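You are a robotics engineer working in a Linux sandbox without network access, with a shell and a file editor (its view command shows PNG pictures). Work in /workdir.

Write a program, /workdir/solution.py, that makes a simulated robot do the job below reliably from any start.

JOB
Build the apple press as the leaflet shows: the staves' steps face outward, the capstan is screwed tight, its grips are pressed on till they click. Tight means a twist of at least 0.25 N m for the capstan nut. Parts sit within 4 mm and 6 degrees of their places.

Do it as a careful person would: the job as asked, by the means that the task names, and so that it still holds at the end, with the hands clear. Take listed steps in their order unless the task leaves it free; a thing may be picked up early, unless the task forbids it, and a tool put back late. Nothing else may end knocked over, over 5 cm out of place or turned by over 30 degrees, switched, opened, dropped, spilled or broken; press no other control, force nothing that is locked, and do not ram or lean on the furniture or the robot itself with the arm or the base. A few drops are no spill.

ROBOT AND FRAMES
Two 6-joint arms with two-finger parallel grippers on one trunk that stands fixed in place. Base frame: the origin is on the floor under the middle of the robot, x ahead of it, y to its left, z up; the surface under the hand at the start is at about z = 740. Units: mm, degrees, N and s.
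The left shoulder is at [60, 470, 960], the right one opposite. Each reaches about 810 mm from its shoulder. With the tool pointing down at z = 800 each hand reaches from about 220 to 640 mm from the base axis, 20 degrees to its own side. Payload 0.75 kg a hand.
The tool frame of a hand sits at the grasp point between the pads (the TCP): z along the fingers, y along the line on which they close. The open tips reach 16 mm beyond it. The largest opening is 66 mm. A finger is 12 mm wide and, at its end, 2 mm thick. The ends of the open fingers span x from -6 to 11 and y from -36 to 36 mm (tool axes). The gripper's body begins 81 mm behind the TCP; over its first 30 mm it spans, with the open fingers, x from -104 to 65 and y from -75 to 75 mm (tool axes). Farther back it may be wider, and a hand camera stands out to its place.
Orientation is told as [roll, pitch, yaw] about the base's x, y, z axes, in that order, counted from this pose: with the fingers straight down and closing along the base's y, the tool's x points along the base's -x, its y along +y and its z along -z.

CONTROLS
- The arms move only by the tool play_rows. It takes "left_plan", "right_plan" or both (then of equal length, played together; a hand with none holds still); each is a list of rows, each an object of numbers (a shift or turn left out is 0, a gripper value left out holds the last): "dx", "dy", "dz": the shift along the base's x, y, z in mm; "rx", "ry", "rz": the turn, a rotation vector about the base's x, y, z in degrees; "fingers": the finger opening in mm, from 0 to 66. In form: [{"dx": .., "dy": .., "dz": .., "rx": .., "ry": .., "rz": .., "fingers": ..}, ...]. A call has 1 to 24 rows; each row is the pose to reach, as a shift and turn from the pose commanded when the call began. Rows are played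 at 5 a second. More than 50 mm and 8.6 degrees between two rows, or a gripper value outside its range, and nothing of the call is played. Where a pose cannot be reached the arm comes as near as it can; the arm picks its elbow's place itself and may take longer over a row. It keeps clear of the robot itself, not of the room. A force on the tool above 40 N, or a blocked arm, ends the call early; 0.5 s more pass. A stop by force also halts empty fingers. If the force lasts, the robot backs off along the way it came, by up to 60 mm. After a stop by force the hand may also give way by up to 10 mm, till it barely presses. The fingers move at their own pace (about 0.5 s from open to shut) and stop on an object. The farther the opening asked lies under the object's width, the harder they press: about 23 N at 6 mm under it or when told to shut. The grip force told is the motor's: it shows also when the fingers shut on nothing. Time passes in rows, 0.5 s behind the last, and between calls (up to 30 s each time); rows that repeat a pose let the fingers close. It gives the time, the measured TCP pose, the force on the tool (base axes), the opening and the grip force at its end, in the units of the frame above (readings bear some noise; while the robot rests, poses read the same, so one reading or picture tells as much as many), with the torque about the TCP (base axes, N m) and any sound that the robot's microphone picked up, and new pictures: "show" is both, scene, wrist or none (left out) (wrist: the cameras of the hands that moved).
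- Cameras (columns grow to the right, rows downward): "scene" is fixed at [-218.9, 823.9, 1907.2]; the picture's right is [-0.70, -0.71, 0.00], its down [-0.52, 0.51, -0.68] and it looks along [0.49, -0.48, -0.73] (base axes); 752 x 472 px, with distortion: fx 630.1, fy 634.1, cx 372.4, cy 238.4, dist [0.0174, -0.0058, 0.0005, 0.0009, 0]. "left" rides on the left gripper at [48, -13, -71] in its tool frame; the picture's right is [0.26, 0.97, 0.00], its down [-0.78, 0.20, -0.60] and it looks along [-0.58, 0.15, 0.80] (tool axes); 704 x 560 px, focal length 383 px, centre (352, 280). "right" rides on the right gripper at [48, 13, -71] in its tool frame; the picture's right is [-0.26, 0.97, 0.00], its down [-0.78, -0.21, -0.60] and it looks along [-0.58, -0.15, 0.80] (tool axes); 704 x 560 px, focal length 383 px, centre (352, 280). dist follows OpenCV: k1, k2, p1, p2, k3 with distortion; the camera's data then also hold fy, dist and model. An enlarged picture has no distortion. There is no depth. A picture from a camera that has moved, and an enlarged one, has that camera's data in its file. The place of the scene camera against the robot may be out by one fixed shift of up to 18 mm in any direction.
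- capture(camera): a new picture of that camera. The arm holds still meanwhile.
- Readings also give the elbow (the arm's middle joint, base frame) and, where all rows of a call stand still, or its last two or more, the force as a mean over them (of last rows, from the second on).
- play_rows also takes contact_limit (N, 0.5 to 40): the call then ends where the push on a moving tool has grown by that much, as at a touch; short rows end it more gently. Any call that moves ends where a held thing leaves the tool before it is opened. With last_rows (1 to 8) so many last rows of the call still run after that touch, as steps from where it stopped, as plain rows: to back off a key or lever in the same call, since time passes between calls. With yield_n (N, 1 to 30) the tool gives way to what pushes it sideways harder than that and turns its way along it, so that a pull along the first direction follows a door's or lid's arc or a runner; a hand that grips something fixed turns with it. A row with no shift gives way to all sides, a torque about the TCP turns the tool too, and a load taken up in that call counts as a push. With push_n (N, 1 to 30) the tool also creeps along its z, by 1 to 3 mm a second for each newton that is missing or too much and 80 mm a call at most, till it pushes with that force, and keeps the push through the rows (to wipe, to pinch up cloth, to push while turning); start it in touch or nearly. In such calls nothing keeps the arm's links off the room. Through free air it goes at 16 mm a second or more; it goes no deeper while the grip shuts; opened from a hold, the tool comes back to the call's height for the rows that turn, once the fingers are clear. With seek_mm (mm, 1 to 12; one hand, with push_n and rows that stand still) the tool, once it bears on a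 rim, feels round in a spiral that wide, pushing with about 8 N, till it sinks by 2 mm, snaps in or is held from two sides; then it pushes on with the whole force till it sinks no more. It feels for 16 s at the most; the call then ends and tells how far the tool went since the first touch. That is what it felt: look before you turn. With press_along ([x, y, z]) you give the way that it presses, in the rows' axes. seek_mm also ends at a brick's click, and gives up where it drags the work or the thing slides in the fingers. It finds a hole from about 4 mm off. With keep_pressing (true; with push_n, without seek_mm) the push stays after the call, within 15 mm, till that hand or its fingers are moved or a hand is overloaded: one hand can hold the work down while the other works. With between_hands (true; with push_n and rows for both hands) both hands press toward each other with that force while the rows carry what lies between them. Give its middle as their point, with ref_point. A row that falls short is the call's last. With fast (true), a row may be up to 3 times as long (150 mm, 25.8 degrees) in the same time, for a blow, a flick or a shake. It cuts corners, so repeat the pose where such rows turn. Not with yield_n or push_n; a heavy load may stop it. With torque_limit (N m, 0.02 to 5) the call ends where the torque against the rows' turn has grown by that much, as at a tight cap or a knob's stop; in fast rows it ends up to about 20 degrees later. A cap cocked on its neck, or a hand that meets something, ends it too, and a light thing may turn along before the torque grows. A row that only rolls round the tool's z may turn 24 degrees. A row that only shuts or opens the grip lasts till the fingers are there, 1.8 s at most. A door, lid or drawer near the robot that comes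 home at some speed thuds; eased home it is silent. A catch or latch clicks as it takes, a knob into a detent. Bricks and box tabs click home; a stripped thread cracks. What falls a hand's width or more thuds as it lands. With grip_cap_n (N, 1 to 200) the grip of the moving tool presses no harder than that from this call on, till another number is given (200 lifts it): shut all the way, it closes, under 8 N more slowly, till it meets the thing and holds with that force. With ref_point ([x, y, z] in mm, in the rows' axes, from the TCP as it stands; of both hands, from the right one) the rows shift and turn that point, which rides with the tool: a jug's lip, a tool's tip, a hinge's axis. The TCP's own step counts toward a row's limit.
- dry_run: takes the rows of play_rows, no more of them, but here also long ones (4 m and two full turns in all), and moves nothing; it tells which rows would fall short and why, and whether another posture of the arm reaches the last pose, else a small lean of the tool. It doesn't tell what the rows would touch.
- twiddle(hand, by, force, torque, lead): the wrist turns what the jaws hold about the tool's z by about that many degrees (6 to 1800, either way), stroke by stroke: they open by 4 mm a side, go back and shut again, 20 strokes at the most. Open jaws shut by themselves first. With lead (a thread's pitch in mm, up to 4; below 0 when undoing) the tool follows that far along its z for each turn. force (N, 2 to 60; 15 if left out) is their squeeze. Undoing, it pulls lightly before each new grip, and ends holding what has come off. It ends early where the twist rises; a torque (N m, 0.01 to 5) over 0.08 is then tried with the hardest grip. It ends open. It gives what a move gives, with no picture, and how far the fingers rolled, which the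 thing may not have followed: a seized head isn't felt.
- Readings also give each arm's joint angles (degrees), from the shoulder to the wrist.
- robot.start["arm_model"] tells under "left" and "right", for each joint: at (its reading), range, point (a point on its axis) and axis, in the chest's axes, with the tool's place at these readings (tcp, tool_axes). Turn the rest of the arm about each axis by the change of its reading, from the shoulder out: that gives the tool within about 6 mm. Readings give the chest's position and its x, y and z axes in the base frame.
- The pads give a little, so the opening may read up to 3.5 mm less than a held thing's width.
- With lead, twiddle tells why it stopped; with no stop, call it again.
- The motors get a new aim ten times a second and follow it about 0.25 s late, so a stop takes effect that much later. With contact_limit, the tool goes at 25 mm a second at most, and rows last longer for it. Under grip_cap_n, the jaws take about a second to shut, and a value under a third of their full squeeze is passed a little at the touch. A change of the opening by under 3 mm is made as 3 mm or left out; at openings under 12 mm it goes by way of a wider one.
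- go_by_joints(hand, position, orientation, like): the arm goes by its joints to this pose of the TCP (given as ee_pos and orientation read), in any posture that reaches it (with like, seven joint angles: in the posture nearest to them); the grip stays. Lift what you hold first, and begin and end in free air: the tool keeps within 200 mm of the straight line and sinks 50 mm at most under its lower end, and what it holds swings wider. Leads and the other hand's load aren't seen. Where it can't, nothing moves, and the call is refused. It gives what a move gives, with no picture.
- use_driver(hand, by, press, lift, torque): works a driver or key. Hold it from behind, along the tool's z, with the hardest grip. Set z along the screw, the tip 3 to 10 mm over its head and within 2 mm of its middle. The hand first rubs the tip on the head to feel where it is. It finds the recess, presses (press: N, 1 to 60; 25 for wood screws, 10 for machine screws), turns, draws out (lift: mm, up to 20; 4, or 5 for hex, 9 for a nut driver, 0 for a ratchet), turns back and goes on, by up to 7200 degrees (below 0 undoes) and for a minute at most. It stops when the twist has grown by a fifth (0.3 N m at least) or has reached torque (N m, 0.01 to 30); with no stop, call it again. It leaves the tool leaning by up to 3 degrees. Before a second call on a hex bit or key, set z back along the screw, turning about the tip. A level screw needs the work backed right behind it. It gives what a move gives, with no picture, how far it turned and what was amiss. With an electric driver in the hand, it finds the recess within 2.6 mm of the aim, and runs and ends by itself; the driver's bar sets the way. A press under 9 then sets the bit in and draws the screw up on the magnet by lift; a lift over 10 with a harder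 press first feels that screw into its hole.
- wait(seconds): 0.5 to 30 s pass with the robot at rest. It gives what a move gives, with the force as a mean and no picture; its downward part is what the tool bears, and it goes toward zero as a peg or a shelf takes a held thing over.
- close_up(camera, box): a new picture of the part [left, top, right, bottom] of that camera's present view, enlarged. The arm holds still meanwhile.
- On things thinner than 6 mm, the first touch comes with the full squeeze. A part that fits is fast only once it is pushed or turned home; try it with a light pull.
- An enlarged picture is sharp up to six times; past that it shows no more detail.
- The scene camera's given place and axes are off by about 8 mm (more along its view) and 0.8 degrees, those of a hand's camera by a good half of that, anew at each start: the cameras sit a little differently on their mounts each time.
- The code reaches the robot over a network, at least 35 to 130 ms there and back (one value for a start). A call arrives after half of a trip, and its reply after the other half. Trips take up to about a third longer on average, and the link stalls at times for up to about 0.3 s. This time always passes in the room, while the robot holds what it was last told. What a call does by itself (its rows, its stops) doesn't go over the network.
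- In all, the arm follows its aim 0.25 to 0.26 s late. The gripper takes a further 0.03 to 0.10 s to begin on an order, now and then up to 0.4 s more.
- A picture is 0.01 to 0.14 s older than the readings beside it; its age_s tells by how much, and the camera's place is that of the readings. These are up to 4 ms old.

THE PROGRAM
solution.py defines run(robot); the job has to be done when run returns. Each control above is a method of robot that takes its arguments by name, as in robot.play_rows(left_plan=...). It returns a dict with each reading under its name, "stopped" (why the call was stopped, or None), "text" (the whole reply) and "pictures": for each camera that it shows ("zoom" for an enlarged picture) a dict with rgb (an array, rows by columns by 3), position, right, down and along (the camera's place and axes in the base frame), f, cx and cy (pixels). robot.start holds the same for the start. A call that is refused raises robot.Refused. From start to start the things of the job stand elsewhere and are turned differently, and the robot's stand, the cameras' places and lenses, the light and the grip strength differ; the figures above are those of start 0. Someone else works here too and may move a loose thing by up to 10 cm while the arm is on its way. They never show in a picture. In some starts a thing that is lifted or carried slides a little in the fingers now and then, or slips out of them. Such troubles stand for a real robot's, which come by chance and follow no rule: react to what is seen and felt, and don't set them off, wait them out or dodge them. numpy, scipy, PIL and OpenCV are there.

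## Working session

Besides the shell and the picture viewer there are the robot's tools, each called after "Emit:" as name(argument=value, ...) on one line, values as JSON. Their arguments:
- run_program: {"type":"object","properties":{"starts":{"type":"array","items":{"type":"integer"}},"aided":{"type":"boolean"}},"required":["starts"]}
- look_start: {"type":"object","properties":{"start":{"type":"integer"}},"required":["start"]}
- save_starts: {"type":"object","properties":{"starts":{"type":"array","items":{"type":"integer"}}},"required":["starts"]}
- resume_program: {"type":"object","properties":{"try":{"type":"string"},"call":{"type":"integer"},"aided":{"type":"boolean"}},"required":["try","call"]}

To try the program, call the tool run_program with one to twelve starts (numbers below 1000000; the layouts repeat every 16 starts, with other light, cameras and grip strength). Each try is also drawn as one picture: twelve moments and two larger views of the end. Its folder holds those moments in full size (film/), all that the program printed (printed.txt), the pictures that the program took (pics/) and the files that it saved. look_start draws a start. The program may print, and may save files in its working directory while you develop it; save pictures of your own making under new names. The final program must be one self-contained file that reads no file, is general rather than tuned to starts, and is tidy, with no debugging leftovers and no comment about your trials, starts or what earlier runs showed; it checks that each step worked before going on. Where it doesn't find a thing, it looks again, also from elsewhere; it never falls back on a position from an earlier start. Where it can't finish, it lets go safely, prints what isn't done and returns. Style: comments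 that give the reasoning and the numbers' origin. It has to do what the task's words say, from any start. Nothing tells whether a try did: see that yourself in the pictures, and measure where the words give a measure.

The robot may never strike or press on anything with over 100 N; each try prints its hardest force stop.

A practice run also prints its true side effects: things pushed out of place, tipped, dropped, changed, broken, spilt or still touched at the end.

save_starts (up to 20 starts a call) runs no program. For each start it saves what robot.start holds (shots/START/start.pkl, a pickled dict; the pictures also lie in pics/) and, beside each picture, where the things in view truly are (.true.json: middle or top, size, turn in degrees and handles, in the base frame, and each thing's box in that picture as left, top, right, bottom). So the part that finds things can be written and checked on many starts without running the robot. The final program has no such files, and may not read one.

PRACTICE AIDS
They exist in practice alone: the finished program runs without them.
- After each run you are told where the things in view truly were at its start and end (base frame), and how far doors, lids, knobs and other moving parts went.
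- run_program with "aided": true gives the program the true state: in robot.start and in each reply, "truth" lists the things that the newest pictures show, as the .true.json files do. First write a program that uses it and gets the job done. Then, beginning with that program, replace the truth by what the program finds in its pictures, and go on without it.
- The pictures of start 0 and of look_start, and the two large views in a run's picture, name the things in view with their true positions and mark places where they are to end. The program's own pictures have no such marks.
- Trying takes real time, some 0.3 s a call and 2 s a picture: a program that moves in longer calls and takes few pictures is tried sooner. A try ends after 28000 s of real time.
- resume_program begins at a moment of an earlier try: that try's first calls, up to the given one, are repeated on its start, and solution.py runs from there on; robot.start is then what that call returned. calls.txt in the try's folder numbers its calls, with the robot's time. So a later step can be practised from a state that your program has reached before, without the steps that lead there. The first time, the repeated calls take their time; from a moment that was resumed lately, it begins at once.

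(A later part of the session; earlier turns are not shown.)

```bash
cd /workdir; cat src/10_math.py src/20_mesh.py src/30_models.py src/35_kinds.py
```

```text
"""Builds the apple press with two soft arms.

The arms' readings are some degrees off, so each arm first calibrates itself on the
bolted-down press base. Parts are then found by colour and measured by fitting edge
models to pictures: on the table, again in the fingers, and once more in their place.
The base lies beyond the reach of an upright hand, so every grasp is planned, leaning
as far as reach demands and checked against a height map of the table.

Lengths are mm. Angles are radians unless written with DEG. Poses are 4x4 matrices.
"""
import copy
import re
from collections import Counter, deque
from contextlib import suppress
from functools import cached_property, partial

import cv2
import numpy as np
from scipy.optimize import least_squares
from scipy.sparse.csgraph import dijkstra
from scipy.spatial import KDTree
from scipy.spatial.transform import Rotation

DEG = np.pi / 180
HANDS = ("left", "right")
UP = np.array([0.0, 0.0, 1.0])
RANDOM = np.random.default_rng(0)


class Trouble(Exception):
    """A step didn't work; the message says what was seen or felt."""


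# ---------------------------------------------------------------- poses

def pose(rotation=np.eye(3), position=(0, 0, 0)):
    """Poses from rotations and positions; like most helpers here it takes stacks too."""
    rotation, position = np.asarray(rotation), np.asarray(position)
    result = np.zeros(np.broadcast_shapes(rotation.shape[:-2], position.shape[:-1]) + (4, 4))
    result[..., :3, :3], result[..., :3, 3], result[..., 3, 3] = rotation, position, 1
    return result


def turn(axis, angle):
    """The pose that turns about the x (0), y (1) or z (2) axis."""
    i, j = (axis + 1) % 3, (axis + 2) % 3
    result = np.zeros(np.shape(angle) + (4, 4))
    result[..., axis, axis] = result[..., 3, 3] = 1
    result[..., i, i] = result[..., j, j] = np.cos(angle)
    result[..., j, i] = np.sin(angle)
    result[..., i, j] = -np.sin(angle)
    return result


def shift(x=0.0, y=0.0, z=0.0):
    return pose(position=np.stack(np.broadcast_arrays(x, y, z), -1))


def inverse(frame):
    back = np.swapaxes(frame[..., :3, :3], -1, -2)
    return pose(back, -(back @ frame[..., :3, 3:])[..., 0])


def place(frame, points):
    """Points (n, 3) given in a frame, as seen from outside it."""
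    return points @ np.swapaxes(frame[..., :3, :3], -1, -2) + frame[..., None, :3, 3]


def nudge(step):
    """The pose for a shift and a rotation vector."""
    step = np.asarray(step, float)
    return pose(Rotation.from_rotvec(step[..., 3:]).as_matrix(), step[..., :3])


def step_of(frame):
    """The shift and rotation vector of a pose: the reverse of nudge."""
    return np.concatenate([frame[..., :3, 3], Rotation.from_matrix(frame[..., :3, :3]).as_rotvec()], -1)


def norm(vectors):
    return np.linalg.norm(vectors, axis=-1)


def unit(vectors):
    return vectors / (norm(vectors)[..., None] + 1e-12)


def dot(a, b):
    return (a * b).sum(-1)


def angle_between(a, b):
    return np.arccos(np.clip(dot(unit(a), unit(b)), -1, 1))


def wrap(angle, period=2 * np.pi):
    return (angle + period / 2) % period - period / 2


def yaw_of(frame):
    return np.arctan2(frame[..., 1, 0], frame[..., 0, 0])


def spread(*sizes):
    """A covariance from standard deviations: three shifts in mm, three turns in degrees."""
    return np.diag((np.array(sizes, float) * [1, 1, 1, DEG, DEG, DEG]) ** 2)


def respread(covariance, frame):
    """A pose's covariance in its own axes, from one given in the axes that it stands in."""
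    axes = np.kron(np.eye(2), frame[:3, :3].T)
    return axes @ covariance @ axes.T


# ---------------------------------------------------------------- shapes

class Shape:
    """A surface of flat four-sided faces, with sample points along its edges.

    Each sample has its place, the edge's direction and the outward normals of the faces
    to the edge's left and right.
    """

    def __init__(self, faces, edges):
        self.faces, self.edges = faces, edges
        self.normals = face_normals(faces)
        corners = faces.reshape(-1, 3)
        self.middle = (corners.min(0) + corners.max(0)) / 2
        self.radius = norm(corners - self.middle).max()

    def __add__(self, other):
        return Shape(np.concatenate([self.faces, other.faces]), np.concatenate([self.edges, other.edges]))

    def moved(self, frame):
        edges = self.edges @ frame[:3, :3].T
        edges[:, 0] += frame[:3, 3]
        return Shape(place(frame, self.faces), edges)

    def mirrored(self):
        """The mirror image in y."""
        return Shape(self.faces[:, ::-1] * [1, -1, 1], self.edges[:, [0, 1, 3, 2]] * [1, -1, 1])

    def around(self, count):
        """Copies at even steps round the z axis."""
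        return sum((self.moved(turn(2, k * 2 * np.pi / count)) for k in range(1, count)), self)

    def without_edges(self, test=lambda points: np.ones(len(points), bool)):
        return Shape(self.faces, self.edges[~test(self.edges[:, 0])])

    def surface(self, spacing):
        """Points all over the surface and their normals, about so far apart."""
        points, normals = [], []
        for (a, b, c, d), normal in zip(self.faces, self.normals):
            u = np.linspace(0, 1, int(max(norm(b - a), norm(c - d)) / spacing) + 2)[:, None, None]
            v = np.linspace(0, 1, int(max(norm(d - a), norm(c - b)) / spacing) + 2)[None, :, None]
            points.append(((a + (b - a) * u) * (1 - v) + (d + (c - d) * u) * v).reshape(-1, 3))
            normals.append(np.tile(normal, (len(points[-1]), 1)))
        points, normals = np.concatenate(points), np.concatenate(normals)
        keep = np.unique(np.round(points / (0.7 * spacing)), axis=0, return_index=True)[1]
        return points[keep], normals[keep]

    def hides(self, eye, points, depth=0.6):
        """Which points lie behind a face, by more than depth, as seen from the eye."""
        hidden = np.zeros(len(points), bool)
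        rays, to_middle = points - eye, self.middle - eye
        along = np.clip(rays @ to_middle / dot(rays, rays), 0, 1)
        near = norm(rays * along[:, None] - to_middle) < self.radius
        if near.any():
            height = dot(self.normals, eye - self.faces[:, 0])
            corners = (self.faces[height > 0] - eye).astype(np.float32)
            rays = rays[near].astype(np.float32)
            through = rays @ self.normals[height > 0].T + height[height > 0] < -depth
            for k in range(4):
                through &= rays @ np.cross(corners[:, k], corners[:, k - 1]).T >= 0
            hidden[near] = through.any(1)
        return hidden


def face_normals(faces):
    return unit(np.cross(faces[..., 2, :] - faces[..., 0, :], faces[..., 3, :] - faces[..., 1, :]))


def loft(rings, spacing=4.0):
    """The skin over rings of corners. Rings run anticlockwise and follow each other upward."""
    rings = np.array(rings, float)
    ahead = np.roll(rings, -1, 1)
    faces = np.stack([rings[:-1], ahead[:-1], ahead[1:], rings[1:]], 2)
    normals = face_normals(faces)
    lines = [(rings[:-1], rings[1:], np.roll(normals, 1, 1), normals),
             (rings[1:-1], ahead[1:-1], normals[1:], normals[:-1])]
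    if np.allclose(rings[0], rings[-1]):
        lines.append((rings[:1], ahead[:1], normals[:1], normals[-1:]))
    edges = []
    for line in lines:
        for start, end, left, right in zip(*(np.reshape(item, (-1, 3)) for item in line)):
            length = norm(end - start)
            if length > 0.5 and left @ right < 0.9999 and norm(left) * norm(right) > 0.5:
                count = int(length / spacing + (0.3 if length < 1.6 and abs(end - start)[2] > 0.1 else 1))
                edges += [(start + (end - start) * (k + 0.5) / count, unit(end - start), left, right)
                          for k in range(count)]
    return Shape(faces[norm(normals) > 0.5], np.array(edges))


def lathe(profile, sides=32, spacing=4.0):
    """A turned shape from (radius, height) pairs. With few sides, radius is to the flats."""
    angles = (np.arange(sides) + 0.5) * 2 * np.pi / sides
    scale = 1 / np.cos(np.pi / sides)
    return loft([np.c_[r * scale * np.cos(angles), r * scale * np.sin(angles), np.full(sides, z)]
                 for r, z in profile], spacing)


def stack(levels, spacing=4.0):
    """A closed shape through level rectangles (x from, x to, y from, y to, z), lowest first."""
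    rings = [np.array([(x0, y0, z), (x1, y0, z), (x1, y1, z), (x0, y1, z)], float) for x0, x1, y0, y1, z in levels]
    return loft([np.tile(rings[0].mean(0), (4, 1))] + rings + [np.tile(rings[-1].mean(0), (4, 1))], spacing)


def box(x0, x1, y0, y1, z0, z1):
    return stack([(x0, x1, y0, y1, z0), (x0, x1, y0, y1, z1)])


def roofs(x0, x1, y0, y1, z):
    """Level rectangles, as many as the arguments hold, to stand for blocks in a height map."""
    x0, x1, y0, y1, z = np.broadcast_arrays(*np.atleast_1d(x0, x1, y0, y1, z))
    return Shape(np.array([(x0, y0, z), (x1, y0, z), (x1, y1, z), (x0, y1, z)], float).transpose(2, 0, 1), np.zeros((0, 4, 3)))


# ---------------------------------------------------------------- the things of the job
# Sizes were measured by laying these shapes over enlarged pictures. Each part's origin
# is the middle of its underside as it sits in the finished press.

BOWL_FLOOR = 52.0  # above the table
SPINDLE_TOP = 119.0  # this and the next above the bowl's floor
SLOT_TOP = 18.0
SLOT_RADIUS = 65.9
STAVE_STEP, STAVE_TOP = 89.0, 105.0
BAR_TOP, PIN_TOP, PIN_RADIUS = 18.3, 34.0, 60.1  # on the capstan nut
GRIP_TOP = 40.2
RACK_TOP = 19.0


def disc(radius, height, bevel=0.8, bore=7.6):
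    """Profile of a ring with bevelled outer edges."""
    return [(bore, 0), (radius - bevel, 0), (radius, bevel), (radius, height - bevel),
            (radius - bevel, height), (bore, height), (bore, 0)]


def base_shape():
    """The press base, from the floor of its bowl: a rim, two eight-sided walls with the slots between, the spindle."""
    def in_corner(points):
        bearing = wrap(np.arctan2(points[:, 1], points[:, 0]), 45 * DEG)
        return (abs(np.sin(bearing)) * norm(points[:, :2]) > 17) & (abs(norm(points[:, :2]) - 69) < 9)

    bowl = lathe([(0, -10), (98.6, -10), (98.6, 15), (97.6, 16), (91.6, 16), (91.6, 0), (0, 0)], 64, 12)
    outer = lathe([(77, 0), (77, SLOT_TOP), (73.6, SLOT_TOP), (71.8, 16), (71.8, 0)], 8, 7)
    inner = lathe([(60, 0), (60, 16), (58.4, SLOT_TOP), (55.8, SLOT_TOP), (55.8, 0)], 8, 7)
    spindle = lathe([(6.9, 0), (6.9, SPINDLE_TOP - 5), (5, SPINDLE_TOP), (0, SPINDLE_TOP)], 32, 7)
    foot = box(60, 122, -12, 12, -BOWL_FLOOR, -40) + box(60, 97, -9, 9, -40, -10)
    spout = box(-136, -95, -7, 7, -37, -2)
    return ((bowl + outer + inner).without_edges(lambda points: in_corner(points) | (points[:, 2] < 14))
            + spindle + (foot.around(3) + spout).without_edges())


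def rack_shape():
    """A plate with four grooves along y, and two tabs that bolt it down."""
    groove = box(6.6, 13.5, -73, 73, 6, RACK_TOP).around(2)
    plate = box(-85, 85, -75, 75, 0, 6) + box(-13, 13, -101, 101, 0, 5).without_edges()
    return sum((groove.moved(shift(x)) for x in (-69, -23, 23, 69)), plate)


def stave_shape():
    """A stave; its step faces along x."""
    return stack([(-5.5, outside, -20, 20, height) for outside, height in
                  ((5.5, 0), (5.5, STAVE_STEP), (1.5, STAVE_STEP), (1.5, 101), (-1.5, STAVE_TOP))], 3.0)


def nut_shape():
    """The capstan nut; its bar lies along x."""
    pin = lathe([(4, BAR_TOP), (4, PIN_TOP - 0.8), (3.2, PIN_TOP), (0, PIN_TOP)], 24, 2.0).moved(shift(PIN_RADIUS))
    bar = box(10, 72.6, -8.1, 8.1, 10, BAR_TOP - 0.2).without_edges(lambda points: points[:, 0] < 16)
    return lathe(disc(14.8, 22, 0.5, 7.4)) + (bar + pin).around(2)


def grip_shape():
    """A grip with its hole down and its tapered, closed end up."""
    return lathe([(0, 17), (4.2, 17), (4.2, 1.3), (5.5, 0), (11.3, 0), (12, 0.7), (11.9, 16.5), (12.8, 33),
                  (12, 35), (7, GRIP_TOP), (0, GRIP_TOP)], 32, 2.0)


def finger_shape():
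    """The finger on the tool's +y side with the jaws shut, in tool axes."""
    return stack([(-19, 19, 8, 24, -81), (-20, 20, 7, 24, -66), (-25, 27, 5.5, 25, -59), (-24.5, 29.5, 4.5, 25, -50),
                  (-20, 19.5, 4, 21.5, -36), (-5, 7.5, 0, 2.3, 16)])


def palm_shape(hand):
    """The rest of a hand: the jaws' rail, the motor and wrist, the camera, and the box on its back."""
    lens = box(-9, 9, -9, 9, -19, -1).moved(camera_mount(hand))
    back = box(-23, 23, -22, 22, -13, 13).moved(shift(-81, 0, -118) @ turn(1, 25 * DEG))
    return (box(-20, 20, -75, 75, -102, -79) + box(-28, 28, -28, 28, -215, -102) + lens + back
            + box(-60, -28, -20, 20, -140, -118) + box(20, 52, -18, 18, -100, -84))


def camera_mount(hand):
    """The camera's stated place: 50 mm off the tool's axis, 14.8 degrees round it, tipped in by 36.6."""
    return (turn(2, (-14.8 if hand == "left" else 14.8) * DEG) @ shift(50, 0, -71)
            @ turn(1, -36.6 * DEG) @ turn(2, 90 * DEG))


BASE, RACK = base_shape(), rack_shape()
RACK_PLACES = np.array([shift(x, y, 6) for x in (-69, -23, 23, 69) for y in (-40, 40)])
FINGERS = (finger_shape(), finger_shape().mirrored())


# ---------------------------------------------------------------- kinds of parts

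TOOL_DOWN = np.diag([-1.0, 1, -1, 1])
ROUND = 24  # a round part counts as having this many like sides
LEANS = np.arange(-70, 71, 10) * DEG
UPRIGHT = np.eye(4)
MAP_STEP = 3.0
TIP = np.array([1.25, 0, 16])  # between the fingers' ends, in tool axes
PAD = TIP - [0, 0, 4]


class Kind:
    """A kind of part: how it looks, how it may lie and where it may then be pinched.

    Each way of lying, the usual one first, is the part's pose on a table and a list of
    pinches. A pinch is (x, y, z) of the point between the pads, the bearing in degrees of
    the line on which they close, counted from y, and the part's width there.
    """

    def __init__(self, name, shape, paint, sides, mass, *ways):
        self.name, self.shape, self.paint, self.sides, self.mass, self.ways = name, shape, paint, sides, mass, ways
        self.rests = np.array([rest for rest, _ in ways])
        self.likes = turn(2, np.arange(sides) * 2 * np.pi / sides)
        self.points, self.normals = shape.surface(5.0)

    @cached_property
    def grasps(self):
        """Tool poses in the part's frame, each pinch leaning by steps about its line; the widths; and a cost for the unusual ones.

        A leaning finger bites with its lower corner, so that it reaches about 5 mm under the pinch at any lean.
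        """
        corner = shift(3 * np.clip(LEANS / (20 * DEG), -1, 1))
        frames, widths, costs = zip(*[
            (inverse(rest) @ shift(x, y, z) @ turn(2, bearing * DEG) @ TOOL_DOWN @ turn(1, LEANS) @ corner @ shift(*-PAD),
             width, 0.6 * (way > 0))
            for way, (rest, pinches) in enumerate(self.ways) for x, y, z, bearing, width in pinches])
        return np.concatenate(frames), np.repeat(widths, len(LEANS)), np.repeat(costs, len(LEANS))

    @cached_property
    def footprints(self):
        """Per way of lying, the height of its upper side and its pattern from above at each yaw."""
        result = []
        for rest in self.rests:
            upper = place(rest, self.points[self.normals @ rest[2, :3] > 0.5])
            period = 2 * np.pi / self.sides if rest[2, 2] > 0.9 else 2 * np.pi
            yaws = np.arange(0, period, 8 / self.shape.radius if period > 0.3 else 1)
            result.append((np.median(upper[:, 2]), [(frame, self.pattern(frame)) for frame in turn(2, yaws) @ rest]))
        return result

    def pattern(self, frame):
        """A filter that gives the mean over the part, less half the mean over a band around it."""
        half = int(self.shape.radius / MAP_STEP) + 5
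        fine = np.zeros((4 * (2 * half + 1),) * 2, np.uint8)
        for face in place(frame, self.shape.faces)[..., 1::-1]:
            cv2.fillConvexPoly(fine, np.round(4 * (face / MAP_STEP + half) + 1.5).astype(np.int32), 1)
        distance = cv2.distanceTransform(1 - fine, cv2.DIST_L2, 3) * MAP_STEP / 4
        inside, band = distance == 0, (distance > 4) & (distance < 11)
        return 16 * cv2.resize(inside / inside.sum() - 0.5 * band / band.sum(), None, fx=0.25, fy=0.25,
                               interpolation=cv2.INTER_AREA)


def lying(height, middle, tip=90):
    """A part tipped over about y, with a point of its axis at a height above the origin."""
    return shift(z=height) @ turn(1, tip * DEG) @ shift(z=-middle)


STRAINER = Kind("strainer plate", lathe([(7.6, 0), (53, 0), (53, 2), (14.2, 2)] + disc(14.2, 14, 0.4)[3:]),
                "steel", ROUND, 0.05, (UPRIGHT, [(0, 0, 9.5, 0, 28.4)]))
BOARD = Kind("pressing board", lathe(disc(53, 16)[:5] + [(20, 16)] + disc(20, 28)[3:]),
             "pale wood", ROUND, 0.1, (UPRIGHT, [(0, 0, 23.5, 0, 40)]))
SPACER = Kind("spacer block", lathe(disc(26, 26)), "dark wood", ROUND, 0.04,
              (UPRIGHT, [(0, 0, 14, 0, 52)]), (lying(26, 13), [(0, 0, 24, 0, 52)]))
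COLLAR = Kind("thrust collar", lathe(disc(19, 9)), "brass", ROUND, 0.04, (UPRIGHT, [(0, 0, 7.3, 0, 38)]))
STAVE = Kind("stave", stave_shape(), "dark wood", 1, 0.03,
             (UPRIGHT, [(x, y, z, bearing, width) for x, z, width in ((-2, 96.5, 7), (0, 80, 11))
                        for y in (-11, 0, 11) for bearing in (90, 270)]
              + [(x, 0, z, bearing, 40) for x, z in ((-2, 96), (0, 80)) for bearing in (0, 180)]),
             *[(lying(height, 52) @ turn(2, roll * DEG), [(26, 0, z, bearing, width) for bearing in (0, 180)])
               for height, z, width, rolls in ((5.5, 7.3, 40, (0, 180)), (20, 30, 11, (90, 270))) for roll in rolls])
HOOP = Kind("basket hoop", lathe([(69.3, 0), (72.5, 0), (72.5, 16), (69.3, 16), (68.3, 15), (68.3, 1), (69.3, 0)], 8),
            "iron", 8, 0.08, (UPRIGHT, [(70.4, y, 12, bearing, 4.2) for y in (-14, 0, 14) for bearing in (90, 270)]))
NUT = Kind("capstan nut", nut_shape(), "red", 2, 0.08,
           (UPRIGHT, [(0, 0, 14, bearing, 29.6) for bearing in (-25, -12, 0, 12, 25)]
            + [(PIN_RADIUS, 0, 26, bearing, 8) for bearing in range(0, 360, 30)]),
           (lying(14.8, 11) @ turn(2, 90 * DEG), [(16, y, 14.8, 0, 8) for y in (-PIN_RADIUS, PIN_RADIUS)]))
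GRIP = Kind("capstan grip", grip_shape(), "black", ROUND, 0.015,
            (lying(12.4, 20, 88), [(5, 0, 12, 0, 25)]), (UPRIGHT, [(0, 0, 26, 0, 25)]))
FULL_RACK = Kind("stave rack", sum((STAVE.shape.moved(frame) for frame in RACK_PLACES), RACK), "any wood", 1, 0, (UPRIGHT, []))
```

```bash
cd /workdir; cat src/40_vision.py src/45_search.py src/50_kin.py
```

```text
# ---------------------------------------------------------------- pictures

# Each paint's colour less the table's, which takes out the light and the camera's cast, and
# how widely it scatters: red over green, blue over green, brightness.
PAINTS = {"table": ((0, 0, -0.2), (0.06, 0.06, 0.45)),
          "steel": ((0.27, -0.25, 0.35), (0.07, 0.08, 0.4)),
          "iron": ((0.22, -0.15, -0.2), (0.055, 0.07, 0.4)),
          "black": ((0.33, -0.27, -1.35), (0.11, 0.11, 0.42)),
          "pale wood": ((0.51, -0.62, 0.05), (0.09, 0.11, 0.4)),
          "dark wood": ((0.61, -0.6, -0.55), (0.12, 0.15, 0.5)),
          "any wood": ((0.56, -0.66, -0.5), (0.14, 0.17, 0.8)),
          "brass": ((0.52, -1.15, -0.1), (0.15, 0.24, 0.7)),
          "red": ((1.25, -0.38, -0.6), (0.24, 0.14, 0.6))}


class Picture:
    """A camera's picture, with the camera's pose and what else stood in its view."""

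    DIRECTIONS = 12

    def __init__(self, data, frame, occluders=()):
        self.rgb, self.focal = data["rgb"], data["f"]
        # The given centre counts from the picture's corner, array indices from a pixel's middle.
        self.centre = np.array([data["cx"], data["cy"]]) - 0.5
        self.size = np.array(self.rgb.shape[1::-1])
        self.frame, self.occluders = frame, list(occluders)

    @cached_property
    def tone(self):
        """The root of the colour, in which grain is as strong in light as in shade."""
        return np.sqrt(cv2.GaussianBlur(self.rgb.astype(np.float32), (0, 0), 0.8) + 15) / 5

    @cached_property
    def colour(self):
        """Red over green, blue over green and brightness, all as logarithms; shade leaves the first two alone."""
        red, green, blue = cv2.split(np.log(cv2.GaussianBlur(self.rgb.astype(np.float32), (0, 0), 1.2) + 6))
        return cv2.merge([red - green, blue - green, (red + green + blue) / 3])

    @cached_property
    def table_colour(self):
        """The table is the one blue thing in view."""
        colours = self.colour[::4, ::4].reshape(-1, 3)
        colours = colours[colours[:, 2] > 3.9]
        blueness = colours[:, 1] - colours[:, 0]
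        return np.median(colours[blueness > np.quantile(blueness, 0.95) - 0.15], 0)

    def painted(self, paint, pixels):
        """How well the colour at these pixels suits a paint, from 0 to 1.

        Anything but the table's colour counts half for a part, since a glint hides any paint.
        """
        colour = sample(self.colour, pixels) - self.table_colour
        suits = {name: np.clip(2.8 - norm((colour - PAINTS[name][0]) / PAINTS[name][1]), 0, 1) for name in (paint, "table")}
        return suits[paint] if paint == "table" else np.maximum(suits[paint], 0.5 - 0.5 * suits["table"])

    def covered(self, things):
        """The same picture, with more things known to stand in it."""
        picture = copy.copy(self)
        picture.occluders = self.occluders + list(things)
        if "clear" in vars(self):
            picture.clear = self.clear & self.outside(things)
        return picture

    @cached_property
    def clear(self):
        return self.outside(self.occluders)

    def outside(self, things):
        """A mask of the pixels that lie well clear of these things."""
        mask = np.ones(self.size[::-1], np.uint8)
        for shape, frame in things:
            local = place(inverse(self.frame) @ frame, shape.faces)
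            facing = (dot(face_normals(local), local[:, 0]) < 0) & (local[..., 2].min(1) > 1)
            for face in self.pixels(local[facing]).clip(-2e4, 2e4).round().astype(np.int32):
                cv2.fillConvexPoly(mask, face, 0)
        return cv2.erode(mask, np.ones((7, 7), np.uint8), borderValue=0)

    @cached_property
    def slopes(self):
        """The steepest channel's slope per pixel, across and down."""
        across, down = (cv2.Sobel(self.tone, -1, *order, scale=1 / 8) for order in ((1, 0), (0, 1)))
        best = np.argmax(across ** 2 + down ** 2, 2)[..., None]
        return [np.take_along_axis(slope, best, 2)[..., 0] for slope in (across, down)]

    @cached_property
    def faint(self):
        """The least slope that stands out of this picture's grain."""
        return max(0.008, 4 * float(np.quantile(np.hypot(*self.slopes)[::4, ::4], 0.3)))

    @cached_property
    def edge_distance(self):
        """Quarter pixels to the nearest edge that brightens in each direction, then either way."""
        across, down = ((slope * 2e4).clip(-3e4, 3e4).astype(np.int16) for slope in self.slopes)
        edge = cv2.Canny(across, down, 2e4 * self.faint, 3.5e4 * self.faint, L2gradient=True) > 0
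        heading = np.arctan2(down[edge], across[edge])
        maps = []
        for k in range(self.DIRECTIONS):
            empty = np.ones(edge.shape, np.uint8)
            empty[edge] = abs(wrap(heading - k * 2 * np.pi / self.DIRECTIONS)) > 24 * DEG
            maps.append((cv2.distanceTransform(empty, cv2.DIST_L2, 3).clip(0, 63) * 4).astype(np.uint8))
        return np.concatenate([maps, np.minimum(maps, np.roll(maps, self.DIRECTIONS // 2, 0))])

    def pixels(self, local):
        return self.centre + self.focal * local[..., :2] / np.maximum(local[..., 2:], 1)

    def project(self, points):
        return self.pixels(place(inverse(self.frame), points))

    def holds(self, pixels, margin=2):
        return ((pixels >= margin) & (pixels <= self.size - 1 - margin)).all(-1)

    def sees(self, points):
        seen = self.holds(self.project(points))
        for shape, frame in self.occluders:
            back = inverse(frame)
            seen[seen] = ~shape.hides(place(back, self.frame[None, :3, 3])[0], place(back, points[seen]))
        return seen

    def ground(self, pixels, height):
        """Where the rays through these pixels meet a level plane."""
        rays = np.c_[(pixels - self.centre) / self.focal, np.ones(len(pixels))] @ self.frame[:3, :3].T
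        return self.frame[:3, 3] + rays * (height - self.frame[2, 3]) / np.minimum(rays[:, 2:], -1e-3)


def sample(image, pixels):
    """An image's values at a two-dimensional array of pixels."""
    pixels = pixels.astype(np.float32)
    return cv2.remap(image, pixels[..., 0], pixels[..., 1], cv2.INTER_LINEAR, borderMode=cv2.BORDER_REPLICATE)


# ---------------------------------------------------------------- fitting a shape to pictures

class Outline:
    """The edge samples of a shape that a picture should show when the shape is at a pose."""

    def __init__(self, picture, shape, frame, lit_from_above=False):
        self.picture = picture
        eye = place(inverse(frame), picture.frame[None, :3, 3])[0]
        points, tangents, left, right = shape.edges.transpose(1, 0, 2)
        toward = unit(eye - points)
        left_seen, right_seen = dot(left, toward) > 0, dot(right, toward) > 0
        convex = dot(np.cross(left, right), tangents) > 0
        contour = (left_seen != right_seen) & convex
        crease = left_seen & right_seen & convex & (dot(left, right) < 0.85)
        # Between faces of one paint the one that looks up more is the brighter, and an
        # upward face is brighter than the hollow behind it.
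        lift = np.where(left_seen, left[:, 2], 0.3) - np.where(right_seen, right[:, 2], 0.3)
        sign = np.sign(lift) * (abs(lift) > 0.25) * lit_from_above
        if lit_from_above:
            crease &= abs(lift) > 0.6
        keep = (contour | crease) & (abs(dot(tangents, toward)) < 0.97)
        keep[keep] = picture.sees(place(frame, points[keep]))
        keep[keep] = ~shape.hides(eye, points[keep], 0.2)
        self.points, self.tangents, self.sign = points[keep], tangents[keep], sign[keep]
        self.contour = contour[keep]

    def project(self, frames, chosen=slice(None)):
        """Camera coordinates, pixels and the pixel direction to each edge's left."""
        to_camera = inverse(self.picture.frame) @ frames
        local = place(to_camera, self.points[chosen])
        heading = self.tangents[chosen] @ np.swapaxes(to_camera[..., :3, :3], -1, -2)
        along = unit(heading[..., :2] * local[..., 2:] - local[..., :2] * heading[..., 2:])
        return local, self.picture.pixels(local), along[..., ::-1] * [1, -1]

    def rough_scores(self, frames, slack):
        """For many poses, the number of samples with a like edge within slack mm."""
        picture, stride = self.picture, len(self.points) // 140 + 1
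        chosen = slice(RANDOM.integers(stride), None, stride)
        local, pixels, normals = self.project(frames, chosen)
        sign, count = self.sign[chosen], picture.DIRECTIONS
        heading = np.arctan2(normals[..., 1], normals[..., 0]) + np.pi * (sign < 0)
        layer = np.round(heading * count / (2 * np.pi)).astype(int) % count + count * (sign == 0)
        column, row = np.moveaxis(np.round(pixels.clip(0, picture.size - 1)).astype(int), -1, 0)
        reach = np.clip(slack * picture.focal / local[..., 2], 1.5, 60)
        near = np.maximum(1 - picture.edge_distance[layer, row, column] / 4 / reach, 0)
        return stride * np.where(picture.holds(pixels, 0), near, 0.3).sum(-1)

    def match(self, frame, slack):
        """Per sample: the gap in mm to the best edge within slack mm, its weight, and how a pose step closes it."""
        picture = self.picture
        local, pixels, normals = self.project(frame)
        scale = picture.focal / local[:, 2]
        reach = np.clip(slack * scale, 1.8, 30)
        offsets = np.arange(-np.ceil(reach.max()) - 1.5, np.ceil(reach.max()) + 1.6, 0.5)
        line = pixels[:, None] + normals[:, None] * offsets[:, None]
        beside = normals[:, None, ::-1] * [1.3, -1.3]
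        profile = sum(sample(picture.tone, line + k * beside) for k in (-1, 0, 1)) / 3
        change = profile[:, 2:] - profile[:, :-2]
        slope = np.where(self.sign[:, None] == 0, abs(change).max(2), (change * self.sign[:, None, None]).max(2))
        before, slope, after, offsets = slope[:, :-2], slope[:, 1:-1], slope[:, 2:], offsets[2:-2]
        strength = np.maximum(slope - picture.faint, 0)
        strength = strength / (strength + 2 * picture.faint) * ((slope >= before) & (slope > after))
        best = np.argmax(strength * np.maximum(1 - (offsets / (1.2 * reach[:, None])) ** 2, 0), 1)
        rows = np.arange(len(best))
        # In the tone a strong edge lies toward its dark side, so it is placed by the light itself.
        light = profile[rows[:, None], best[:, None] + np.arange(5), abs(change[rows, best + 1]).argmax(1)[:, None]] ** 3
        (a, b, c), weight = abs(light[:, 2:] - light[:, :-2]).T, strength[rows, best]
        gap = offsets[best] + np.clip(0.25 * (a - c) / np.minimum(a - 2 * b + c, -0.05 * b - 1e-9), -0.9, 0.9)
        pull = np.c_[normals, -dot(normals, local[:, :2]) / local[:, 2]] @ picture.frame[:3, :3].T @ frame[:3, :3]
        weight = weight * (abs(gap) < 1.2 * reach) * picture.holds(pixels)
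        return gap / scale, weight, np.c_[pull, np.cross(self.points, pull)], 1 / scale


class Fit:
    """A fitted pose, its covariance, and how many of the samples in view found their edge."""

    def __init__(self, frame, covariance, found, count):
        self.frame, self.covariance, self.found, self.count = frame, covariance, found, count
        self.share = found / max(count, 1)


def refine(shape, pictures, frame, guess, doubt, slacks=(1.5, 1.0, 0.6, 0.6), lit_from_above=False):
    """Gauss-Newton on the gaps between a shape's edges and the pictures', held to a guess by its doubt."""
    prior = np.linalg.inv(doubt)
    outlines = [Outline(picture, shape, frame, lit_from_above) for picture in pictures]
    outlines = [outline for outline in outlines if len(outline.points)]
    if not outlines:
        return Fit(guess, doubt, 0, 0)
    for slack in slacks:
        gap, weight, pull, pixel = (np.concatenate(item) for item in zip(*(o.match(frame, slack) for o in outlines)))
        # An edge is placed to half a pixel, a model's edge to some 0.15 mm.
        noise = np.hypot(0.5 * pixel, 0.15)
        away, step = step_of(inverse(guess) @ frame), np.zeros(6)
        for _ in range(4):
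            trust = weight / (1 + ((gap - pull @ step) / np.maximum(noise, slack / 3)) ** 2) ** 2
            # Neighbouring samples share their errors, so each counts as a quarter.
            weighted = pull.T * (trust / noise ** 2 / 4)
            information = weighted @ pull + prior
            step = np.linalg.solve(information, weighted @ gap - prior @ away)
        frame = frame @ nudge(step)
    found = (np.minimum(2 * weight, 1) * np.exp(-0.5 * ((gap - pull @ step) / (1.5 * noise)) ** 2)).sum()
    return Fit(frame, np.linalg.inv(information), found, len(gap))


def fit_shape(shape, pictures, guess, doubt, lit_from_above=False, tries=1200):
    """The pose that suits the pictures best, among those that the guess and its doubt allow.

    Poses drawn from the doubt are scored, and the best few bred with ever less spread and
    slack; those that still differ are refined.
    """
    root = np.linalg.cholesky(doubt)
    sway = np.sqrt(np.trace(doubt[:3, :3]) + np.trace(doubt[3:, 3:]) * shape.radius ** 2 / 3)
    best, width = np.zeros((1, 6)), 1.2
    while sway * width > 0.8:
        draws = np.r_[best, best[RANDOM.integers(len(best), size=tries)] + width * RANDOM.normal(size=(tries, 6))]
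        outlines = [Outline(picture, shape, guess @ nudge(root @ best[0]), lit_from_above) for picture in pictures]
        frames = guess @ nudge(draws @ root.T)
        scores = sum(outline.rough_scores(frames, max(1.0, sway * width / 2.5)) for outline in outlines)
        scores = scores * (1 - 0.002 * dot(draws, draws))
        best, width = distinct(draws[np.argsort(-scores)], width / 2, 24), width * 0.55
    fits = [refine(shape, pictures, guess @ nudge(root @ draw), guess, doubt, lit_from_above=lit_from_above)
            for draw in np.r_[distinct(best, 1.0 / sway, 4), np.zeros((1, 6))]]
    return max(fits, key=lambda fit: fit.found * np.sqrt(fit.share))


def distinct(ranked, apart, count):
    """The first few of ranked points that lie apart from each other."""
    chosen = []
    while len(ranked) and len(chosen) < count:
        chosen.append(ranked[0])
        ranked = ranked[norm(ranked - ranked[0]) > apart]
    return np.array(chosen)


# ---------------------------------------------------------------- finding things by their paint

def level_grid(low, high, height, step=MAP_STEP):
    x, y = np.meshgrid(np.arange(low[0], high[0], step), np.arange(low[1], high[1], step), indexing="ij")
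    return np.stack([x, y, np.full(x.shape, height)], -1)


def paint_map(pictures, paint, grid):
    """Per picture and point of a grid, whether it has the paint there, and how good its view is."""
    painted, view = np.zeros((2, len(pictures)) + grid.shape[:2], np.float32)
    for k, picture in enumerate(pictures):
        pixels, rays = picture.project(grid), picture.frame[:3, 3] - grid
        view[k] = sample(picture.clear, pixels) * unit(rays)[..., 2] ** 2 * (400 / norm(rays)) ** 2
        painted[k] = picture.painted(paint, pixels)
    return painted, view


def paint_share(kind, picture, frame):
    """The share of a part's visible surface that has its paint, and the share of its near side that is visible."""
    points = place(frame, kind.points)
    eye = picture.frame[:3, 3]
    facing = dot(kind.normals @ frame[:3, :3].T, unit(eye - points))
    points, facing = points[facing > 0.2], facing[facing > 0.2]
    seen = picture.sees(points)
    if not seen.any():
        return 0.0, 0.0
    painted = picture.painted(kind.paint, picture.project(points[seen])[None])[0]
    return np.average(painted, weights=facing[seen]), facing[seen].sum() / facing.sum()


def candidates(kind, pictures, low, high, table, count):
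    """The poses on the table, likeliest first, at which the pictures show a patch of a kind's paint and outline."""
    found = []
    for level, patterns in kind.footprints:
        grid = level_grid(low, high, table + level)
        painted, view = paint_map(pictures, kind.paint, grid)
        evidence = (((2 * painted - 1) * view).sum(0) - 0.02) / (view.sum(0) + 0.05)  # what no picture shows counts against
        scores = np.array([cv2.filter2D(evidence, -1, pattern, borderType=cv2.BORDER_CONSTANT) for _, pattern in patterns])
        best = scores.max(0)
        for _ in range(count):
            cell = np.unravel_index(best.argmax(), best.shape)
            found.append((best[cell], shift(*grid[cell][:2], table) @ patterns[scores[:, cell[0], cell[1]].argmax()][0]))
            best[norm(grid - grid[cell]) < max(0.5 * kind.shape.radius, 20)] = 0
    return [frame for score, frame in sorted(found, key=lambda item: -item[0]) if score > 0.4]


def resting_doubt(kind, frame, sideways, yaw):
    """The doubt of a part that rests on something level; an upright round one has no yaw to find."""
    spins = kind.sides == ROUND and abs(frame[2, 2]) > 0.9
    return respread(spread(sideways, sideways, 1.5, 0.4, 0.4, 0.1 if spins else yaw), frame)


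def reversed_pose(kind, frame):
    """The same place with the part turned end for end about the vertical."""
    middle = place(frame, kind.shape.middle[None])[0]
    return shift(*middle) @ turn(2, np.pi) @ shift(*-middle) @ frame


def measure(kind, pictures, frame, sideways, yaw, visible=0.4):
    """A resting part's fit in the picture that shows it best, or None if it isn't there.

    It is tried both ways round where that matters. True parts find over half of their
    edges, chance matches under a third.
    """
    middle = place(frame, kind.shape.middle[None])[0]
    views = [(paint_share(kind, picture, frame)[1], picture) for picture in pictures]
    views = sorted((view for view in views if view[0] > visible), key=lambda view: norm(view[1].frame[:3, 3] - middle) / view[0] ** 2)
    guesses = [frame] if kind.sides > 1 and abs(frame[2, 2]) > 0.9 else [frame, reversed_pose(kind, frame)]
    for _, picture in views[:3]:
        fit = max((fit_shape(kind.shape, [picture], guess, resting_doubt(kind, guess, sideways, yaw)) for guess in guesses),
                  key=lambda fit: fit.share)
        if fit.share > 0.47 and paint_share(kind, picture, fit.frame)[0] > 0.45:
            return fit
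    return None


# ---------------------------------------------------------------- arm geometry

class Geometry:
    """One arm: waist, shoulder, elbow, then a ball wrist of roll, pitch and spin."""

    ELBOW_SET = np.arctan2(60, 300)  # the upper arm runs 300 mm up and 60 mm forward

    def __init__(self, start, hand):
        model = start["arm_model"][hand]
        points = np.array(model["point"])
        self.shoulder = np.round(start["chest position"]) + points[1]
        self.upper, self.fore = np.hypot(300, 60), round(norm(points[5] - points[3]))
        self.hand = norm(points[5] - model["tcp"])
        self.mount = camera_mount(hand)

    def links(self, joints):
        """Frames at the shoulder, elbow and wrist (before and after its pitch), and the tool's."""
        waist, lift, bend, roll, pitch, spin = np.moveaxis(np.asarray(joints), -1, 0)
        shoulder = shift(*self.shoulder) @ turn(2, waist) @ turn(1, lift + self.ELBOW_SET)
        elbow = shoulder @ shift(z=self.upper) @ turn(1, bend - self.ELBOW_SET)
        wrist = elbow @ shift(z=self.fore) @ turn(2, roll)
        palm = wrist @ turn(1, pitch)
        return shoulder, elbow, wrist, palm, palm @ turn(2, spin) @ shift(z=self.hand)

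    def tool(self, joints):
        return self.links(joints)[-1]

    def joints(self, tool):
        """Elbow up and wrist bent forward. Out of reach, the elbow comes out straight."""
        x, y, z = np.moveaxis(tool[..., :3, 3] - tool[..., :3, 2] * self.hand - self.shoulder, -1, 0)
        cosine = (x * x + y * y + z * z - self.upper ** 2 - self.fore ** 2) / (2 * self.upper * self.fore)
        bend, waist = np.arccos(np.clip(cosine, -1, 1)), np.arctan2(y, x)
        lift = np.arctan2(np.hypot(x, y), z) - np.arctan2(self.fore * np.sin(bend), self.upper + self.fore * np.cos(bend))
        rest = inverse(turn(2, waist) @ turn(1, lift + bend)) @ tool
        return np.stack([waist, lift - self.ELBOW_SET, bend + self.ELBOW_SET, np.arctan2(rest[..., 1, 2], rest[..., 0, 2]),
                         np.arccos(np.clip(rest[..., 2, 2], -1, 1)), np.arctan2(rest[..., 2, 1], -rest[..., 2, 0])], -1)

    def jacobian(self, joints):
        shoulder, elbow, wrist, palm, tool = self.links(joints)
        axes = np.array([UP, shoulder[:3, 1], elbow[:3, 1], wrist[:3, 2], palm[:3, 1], tool[:3, 2]])
        points = np.array([link[:3, 3] for link in (shoulder, shoulder, elbow, wrist, wrist, wrist)])
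        return np.r_[np.cross(axes, tool[:3, 3] - points).T, axes.T]


def read_tool(reply, hand):
    rotation = Rotation.from_euler("xyz", reply[hand + "_orientation"], degrees=True).as_matrix()
    return pose(rotation, reply[hand + "_ee_pos"]) @ TOOL_DOWN


def read_camera(data):
    rotation = Rotation.from_matrix(np.c_[data["right"], data["down"], data["along"]])
    return pose(rotation.as_matrix(), data["position"])


class Calibration:
    """Where the arms, their cameras and the press base truly are.

    Each joint reads wrong by a constant of a few degrees, and each camera sits a few
    millimetres off its stated place. Views of the base from many postures give both.
    """

    def __init__(self, geometry, base_guess):
        self.geometry, self.views = geometry, []
        # Per hand six joint offsets and the camera's shift and turn; then the base's place and yaw.
        self.guess = np.r_[np.zeros(24), base_guess, 0]
        self.doubt = np.r_[np.tile(np.r_[np.array([1.5, 0.8, 0.8, 2.5, 2.2, 2.5]) * DEG, [3.0] * 3, [0.3 * DEG] * 3], 2), 25, 25, 3, 8 * DEG]
        self.values, self.covariance = self.guess.copy(), np.diag(self.doubt ** 2)

    def expect(self, spot):
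        self.guess[24:26] = self.values[24:26] = spot[:2]

    def count(self, hand):
        return sum(view[0] == hand for view in self.views)

    def forget(self, hand):
        self.views = [view for view in self.views if view[0] != hand]
        self.solve()

    def offsets(self, hand, values=None):
        return (self.values if values is None else values)[12 * HANDS.index(hand):][:6]

    def mount(self, hand, values=None):
        return self.geometry[hand].mount @ nudge((self.values if values is None else values)[12 * HANDS.index(hand):][6:12])

    def base(self, values=None):
        values = self.values if values is None else values
        return shift(*values[24:27]) @ turn(2, values[27])

    def read_joints(self, hand, data):
        """The joint readings at which a picture was taken."""
        return self.geometry[hand].joints(read_camera(data) @ inverse(self.geometry[hand].mount))

    def camera(self, hand, readings, values=None):
        return self.geometry[hand].tool(readings + self.offsets(hand, values)) @ self.mount(hand, values)

    def base_doubt(self, hand, readings):
        """How far the base may seem to lie from its place in a picture, as a covariance."""
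        def seen(values):
            return inverse(self.camera(hand, readings, values)) @ self.base(values)

        back = inverse(seen(self.values))
        slopes = np.stack([step_of(back @ seen(self.values + 1e-4 * row)) / 1e-4 for row in np.eye(28)], -1)
        return slopes @ self.covariance @ np.swapaxes(slopes, -1, -2) + spread(0.4, 0.4, 0.4, 0.1, 0.1, 0.1)

    def add(self, hand, readings, base_in_camera, covariance):
        """Take in a view and throw out the one that then fits worst, if it fits badly; says whether all were kept."""
        whiten = np.linalg.inv(np.linalg.cholesky(covariance + spread(0.15, 0.15, 0.15, 0.04, 0.04, 0.04)))
        self.views.append((hand, readings, base_in_camera, whiten))
        self.solve()
        misfits = norm(self.misfits(self.values))
        if misfits.max() < 7:
            return True
        del self.views[misfits.argmax()]
        self.solve()
        return False

    def misfits(self, values):
        """Per view, how far the base seems off its place, in standard deviations."""
        result = np.zeros((len(self.views), 6))
        for hand in HANDS:
            own = [k for k, view in enumerate(self.views) if view[0] == hand]
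            if own:
                readings, seen, whiten = (np.array([self.views[k][item] for k in own]) for item in (1, 2, 3))
                steps = step_of(inverse(self.camera(hand, readings, values) @ seen) @ self.base(values))
                result[own] = (whiten @ steps[..., None])[..., 0]
        return result

    def solve(self):
        solution = least_squares(lambda values: np.r_[self.misfits(values).ravel(), (values - self.guess) / self.doubt],
                                 self.values, x_scale=self.doubt, method="lm")
        self.values, self.covariance = solution.x, np.linalg.inv(solution.jac.T @ solution.jac)
```

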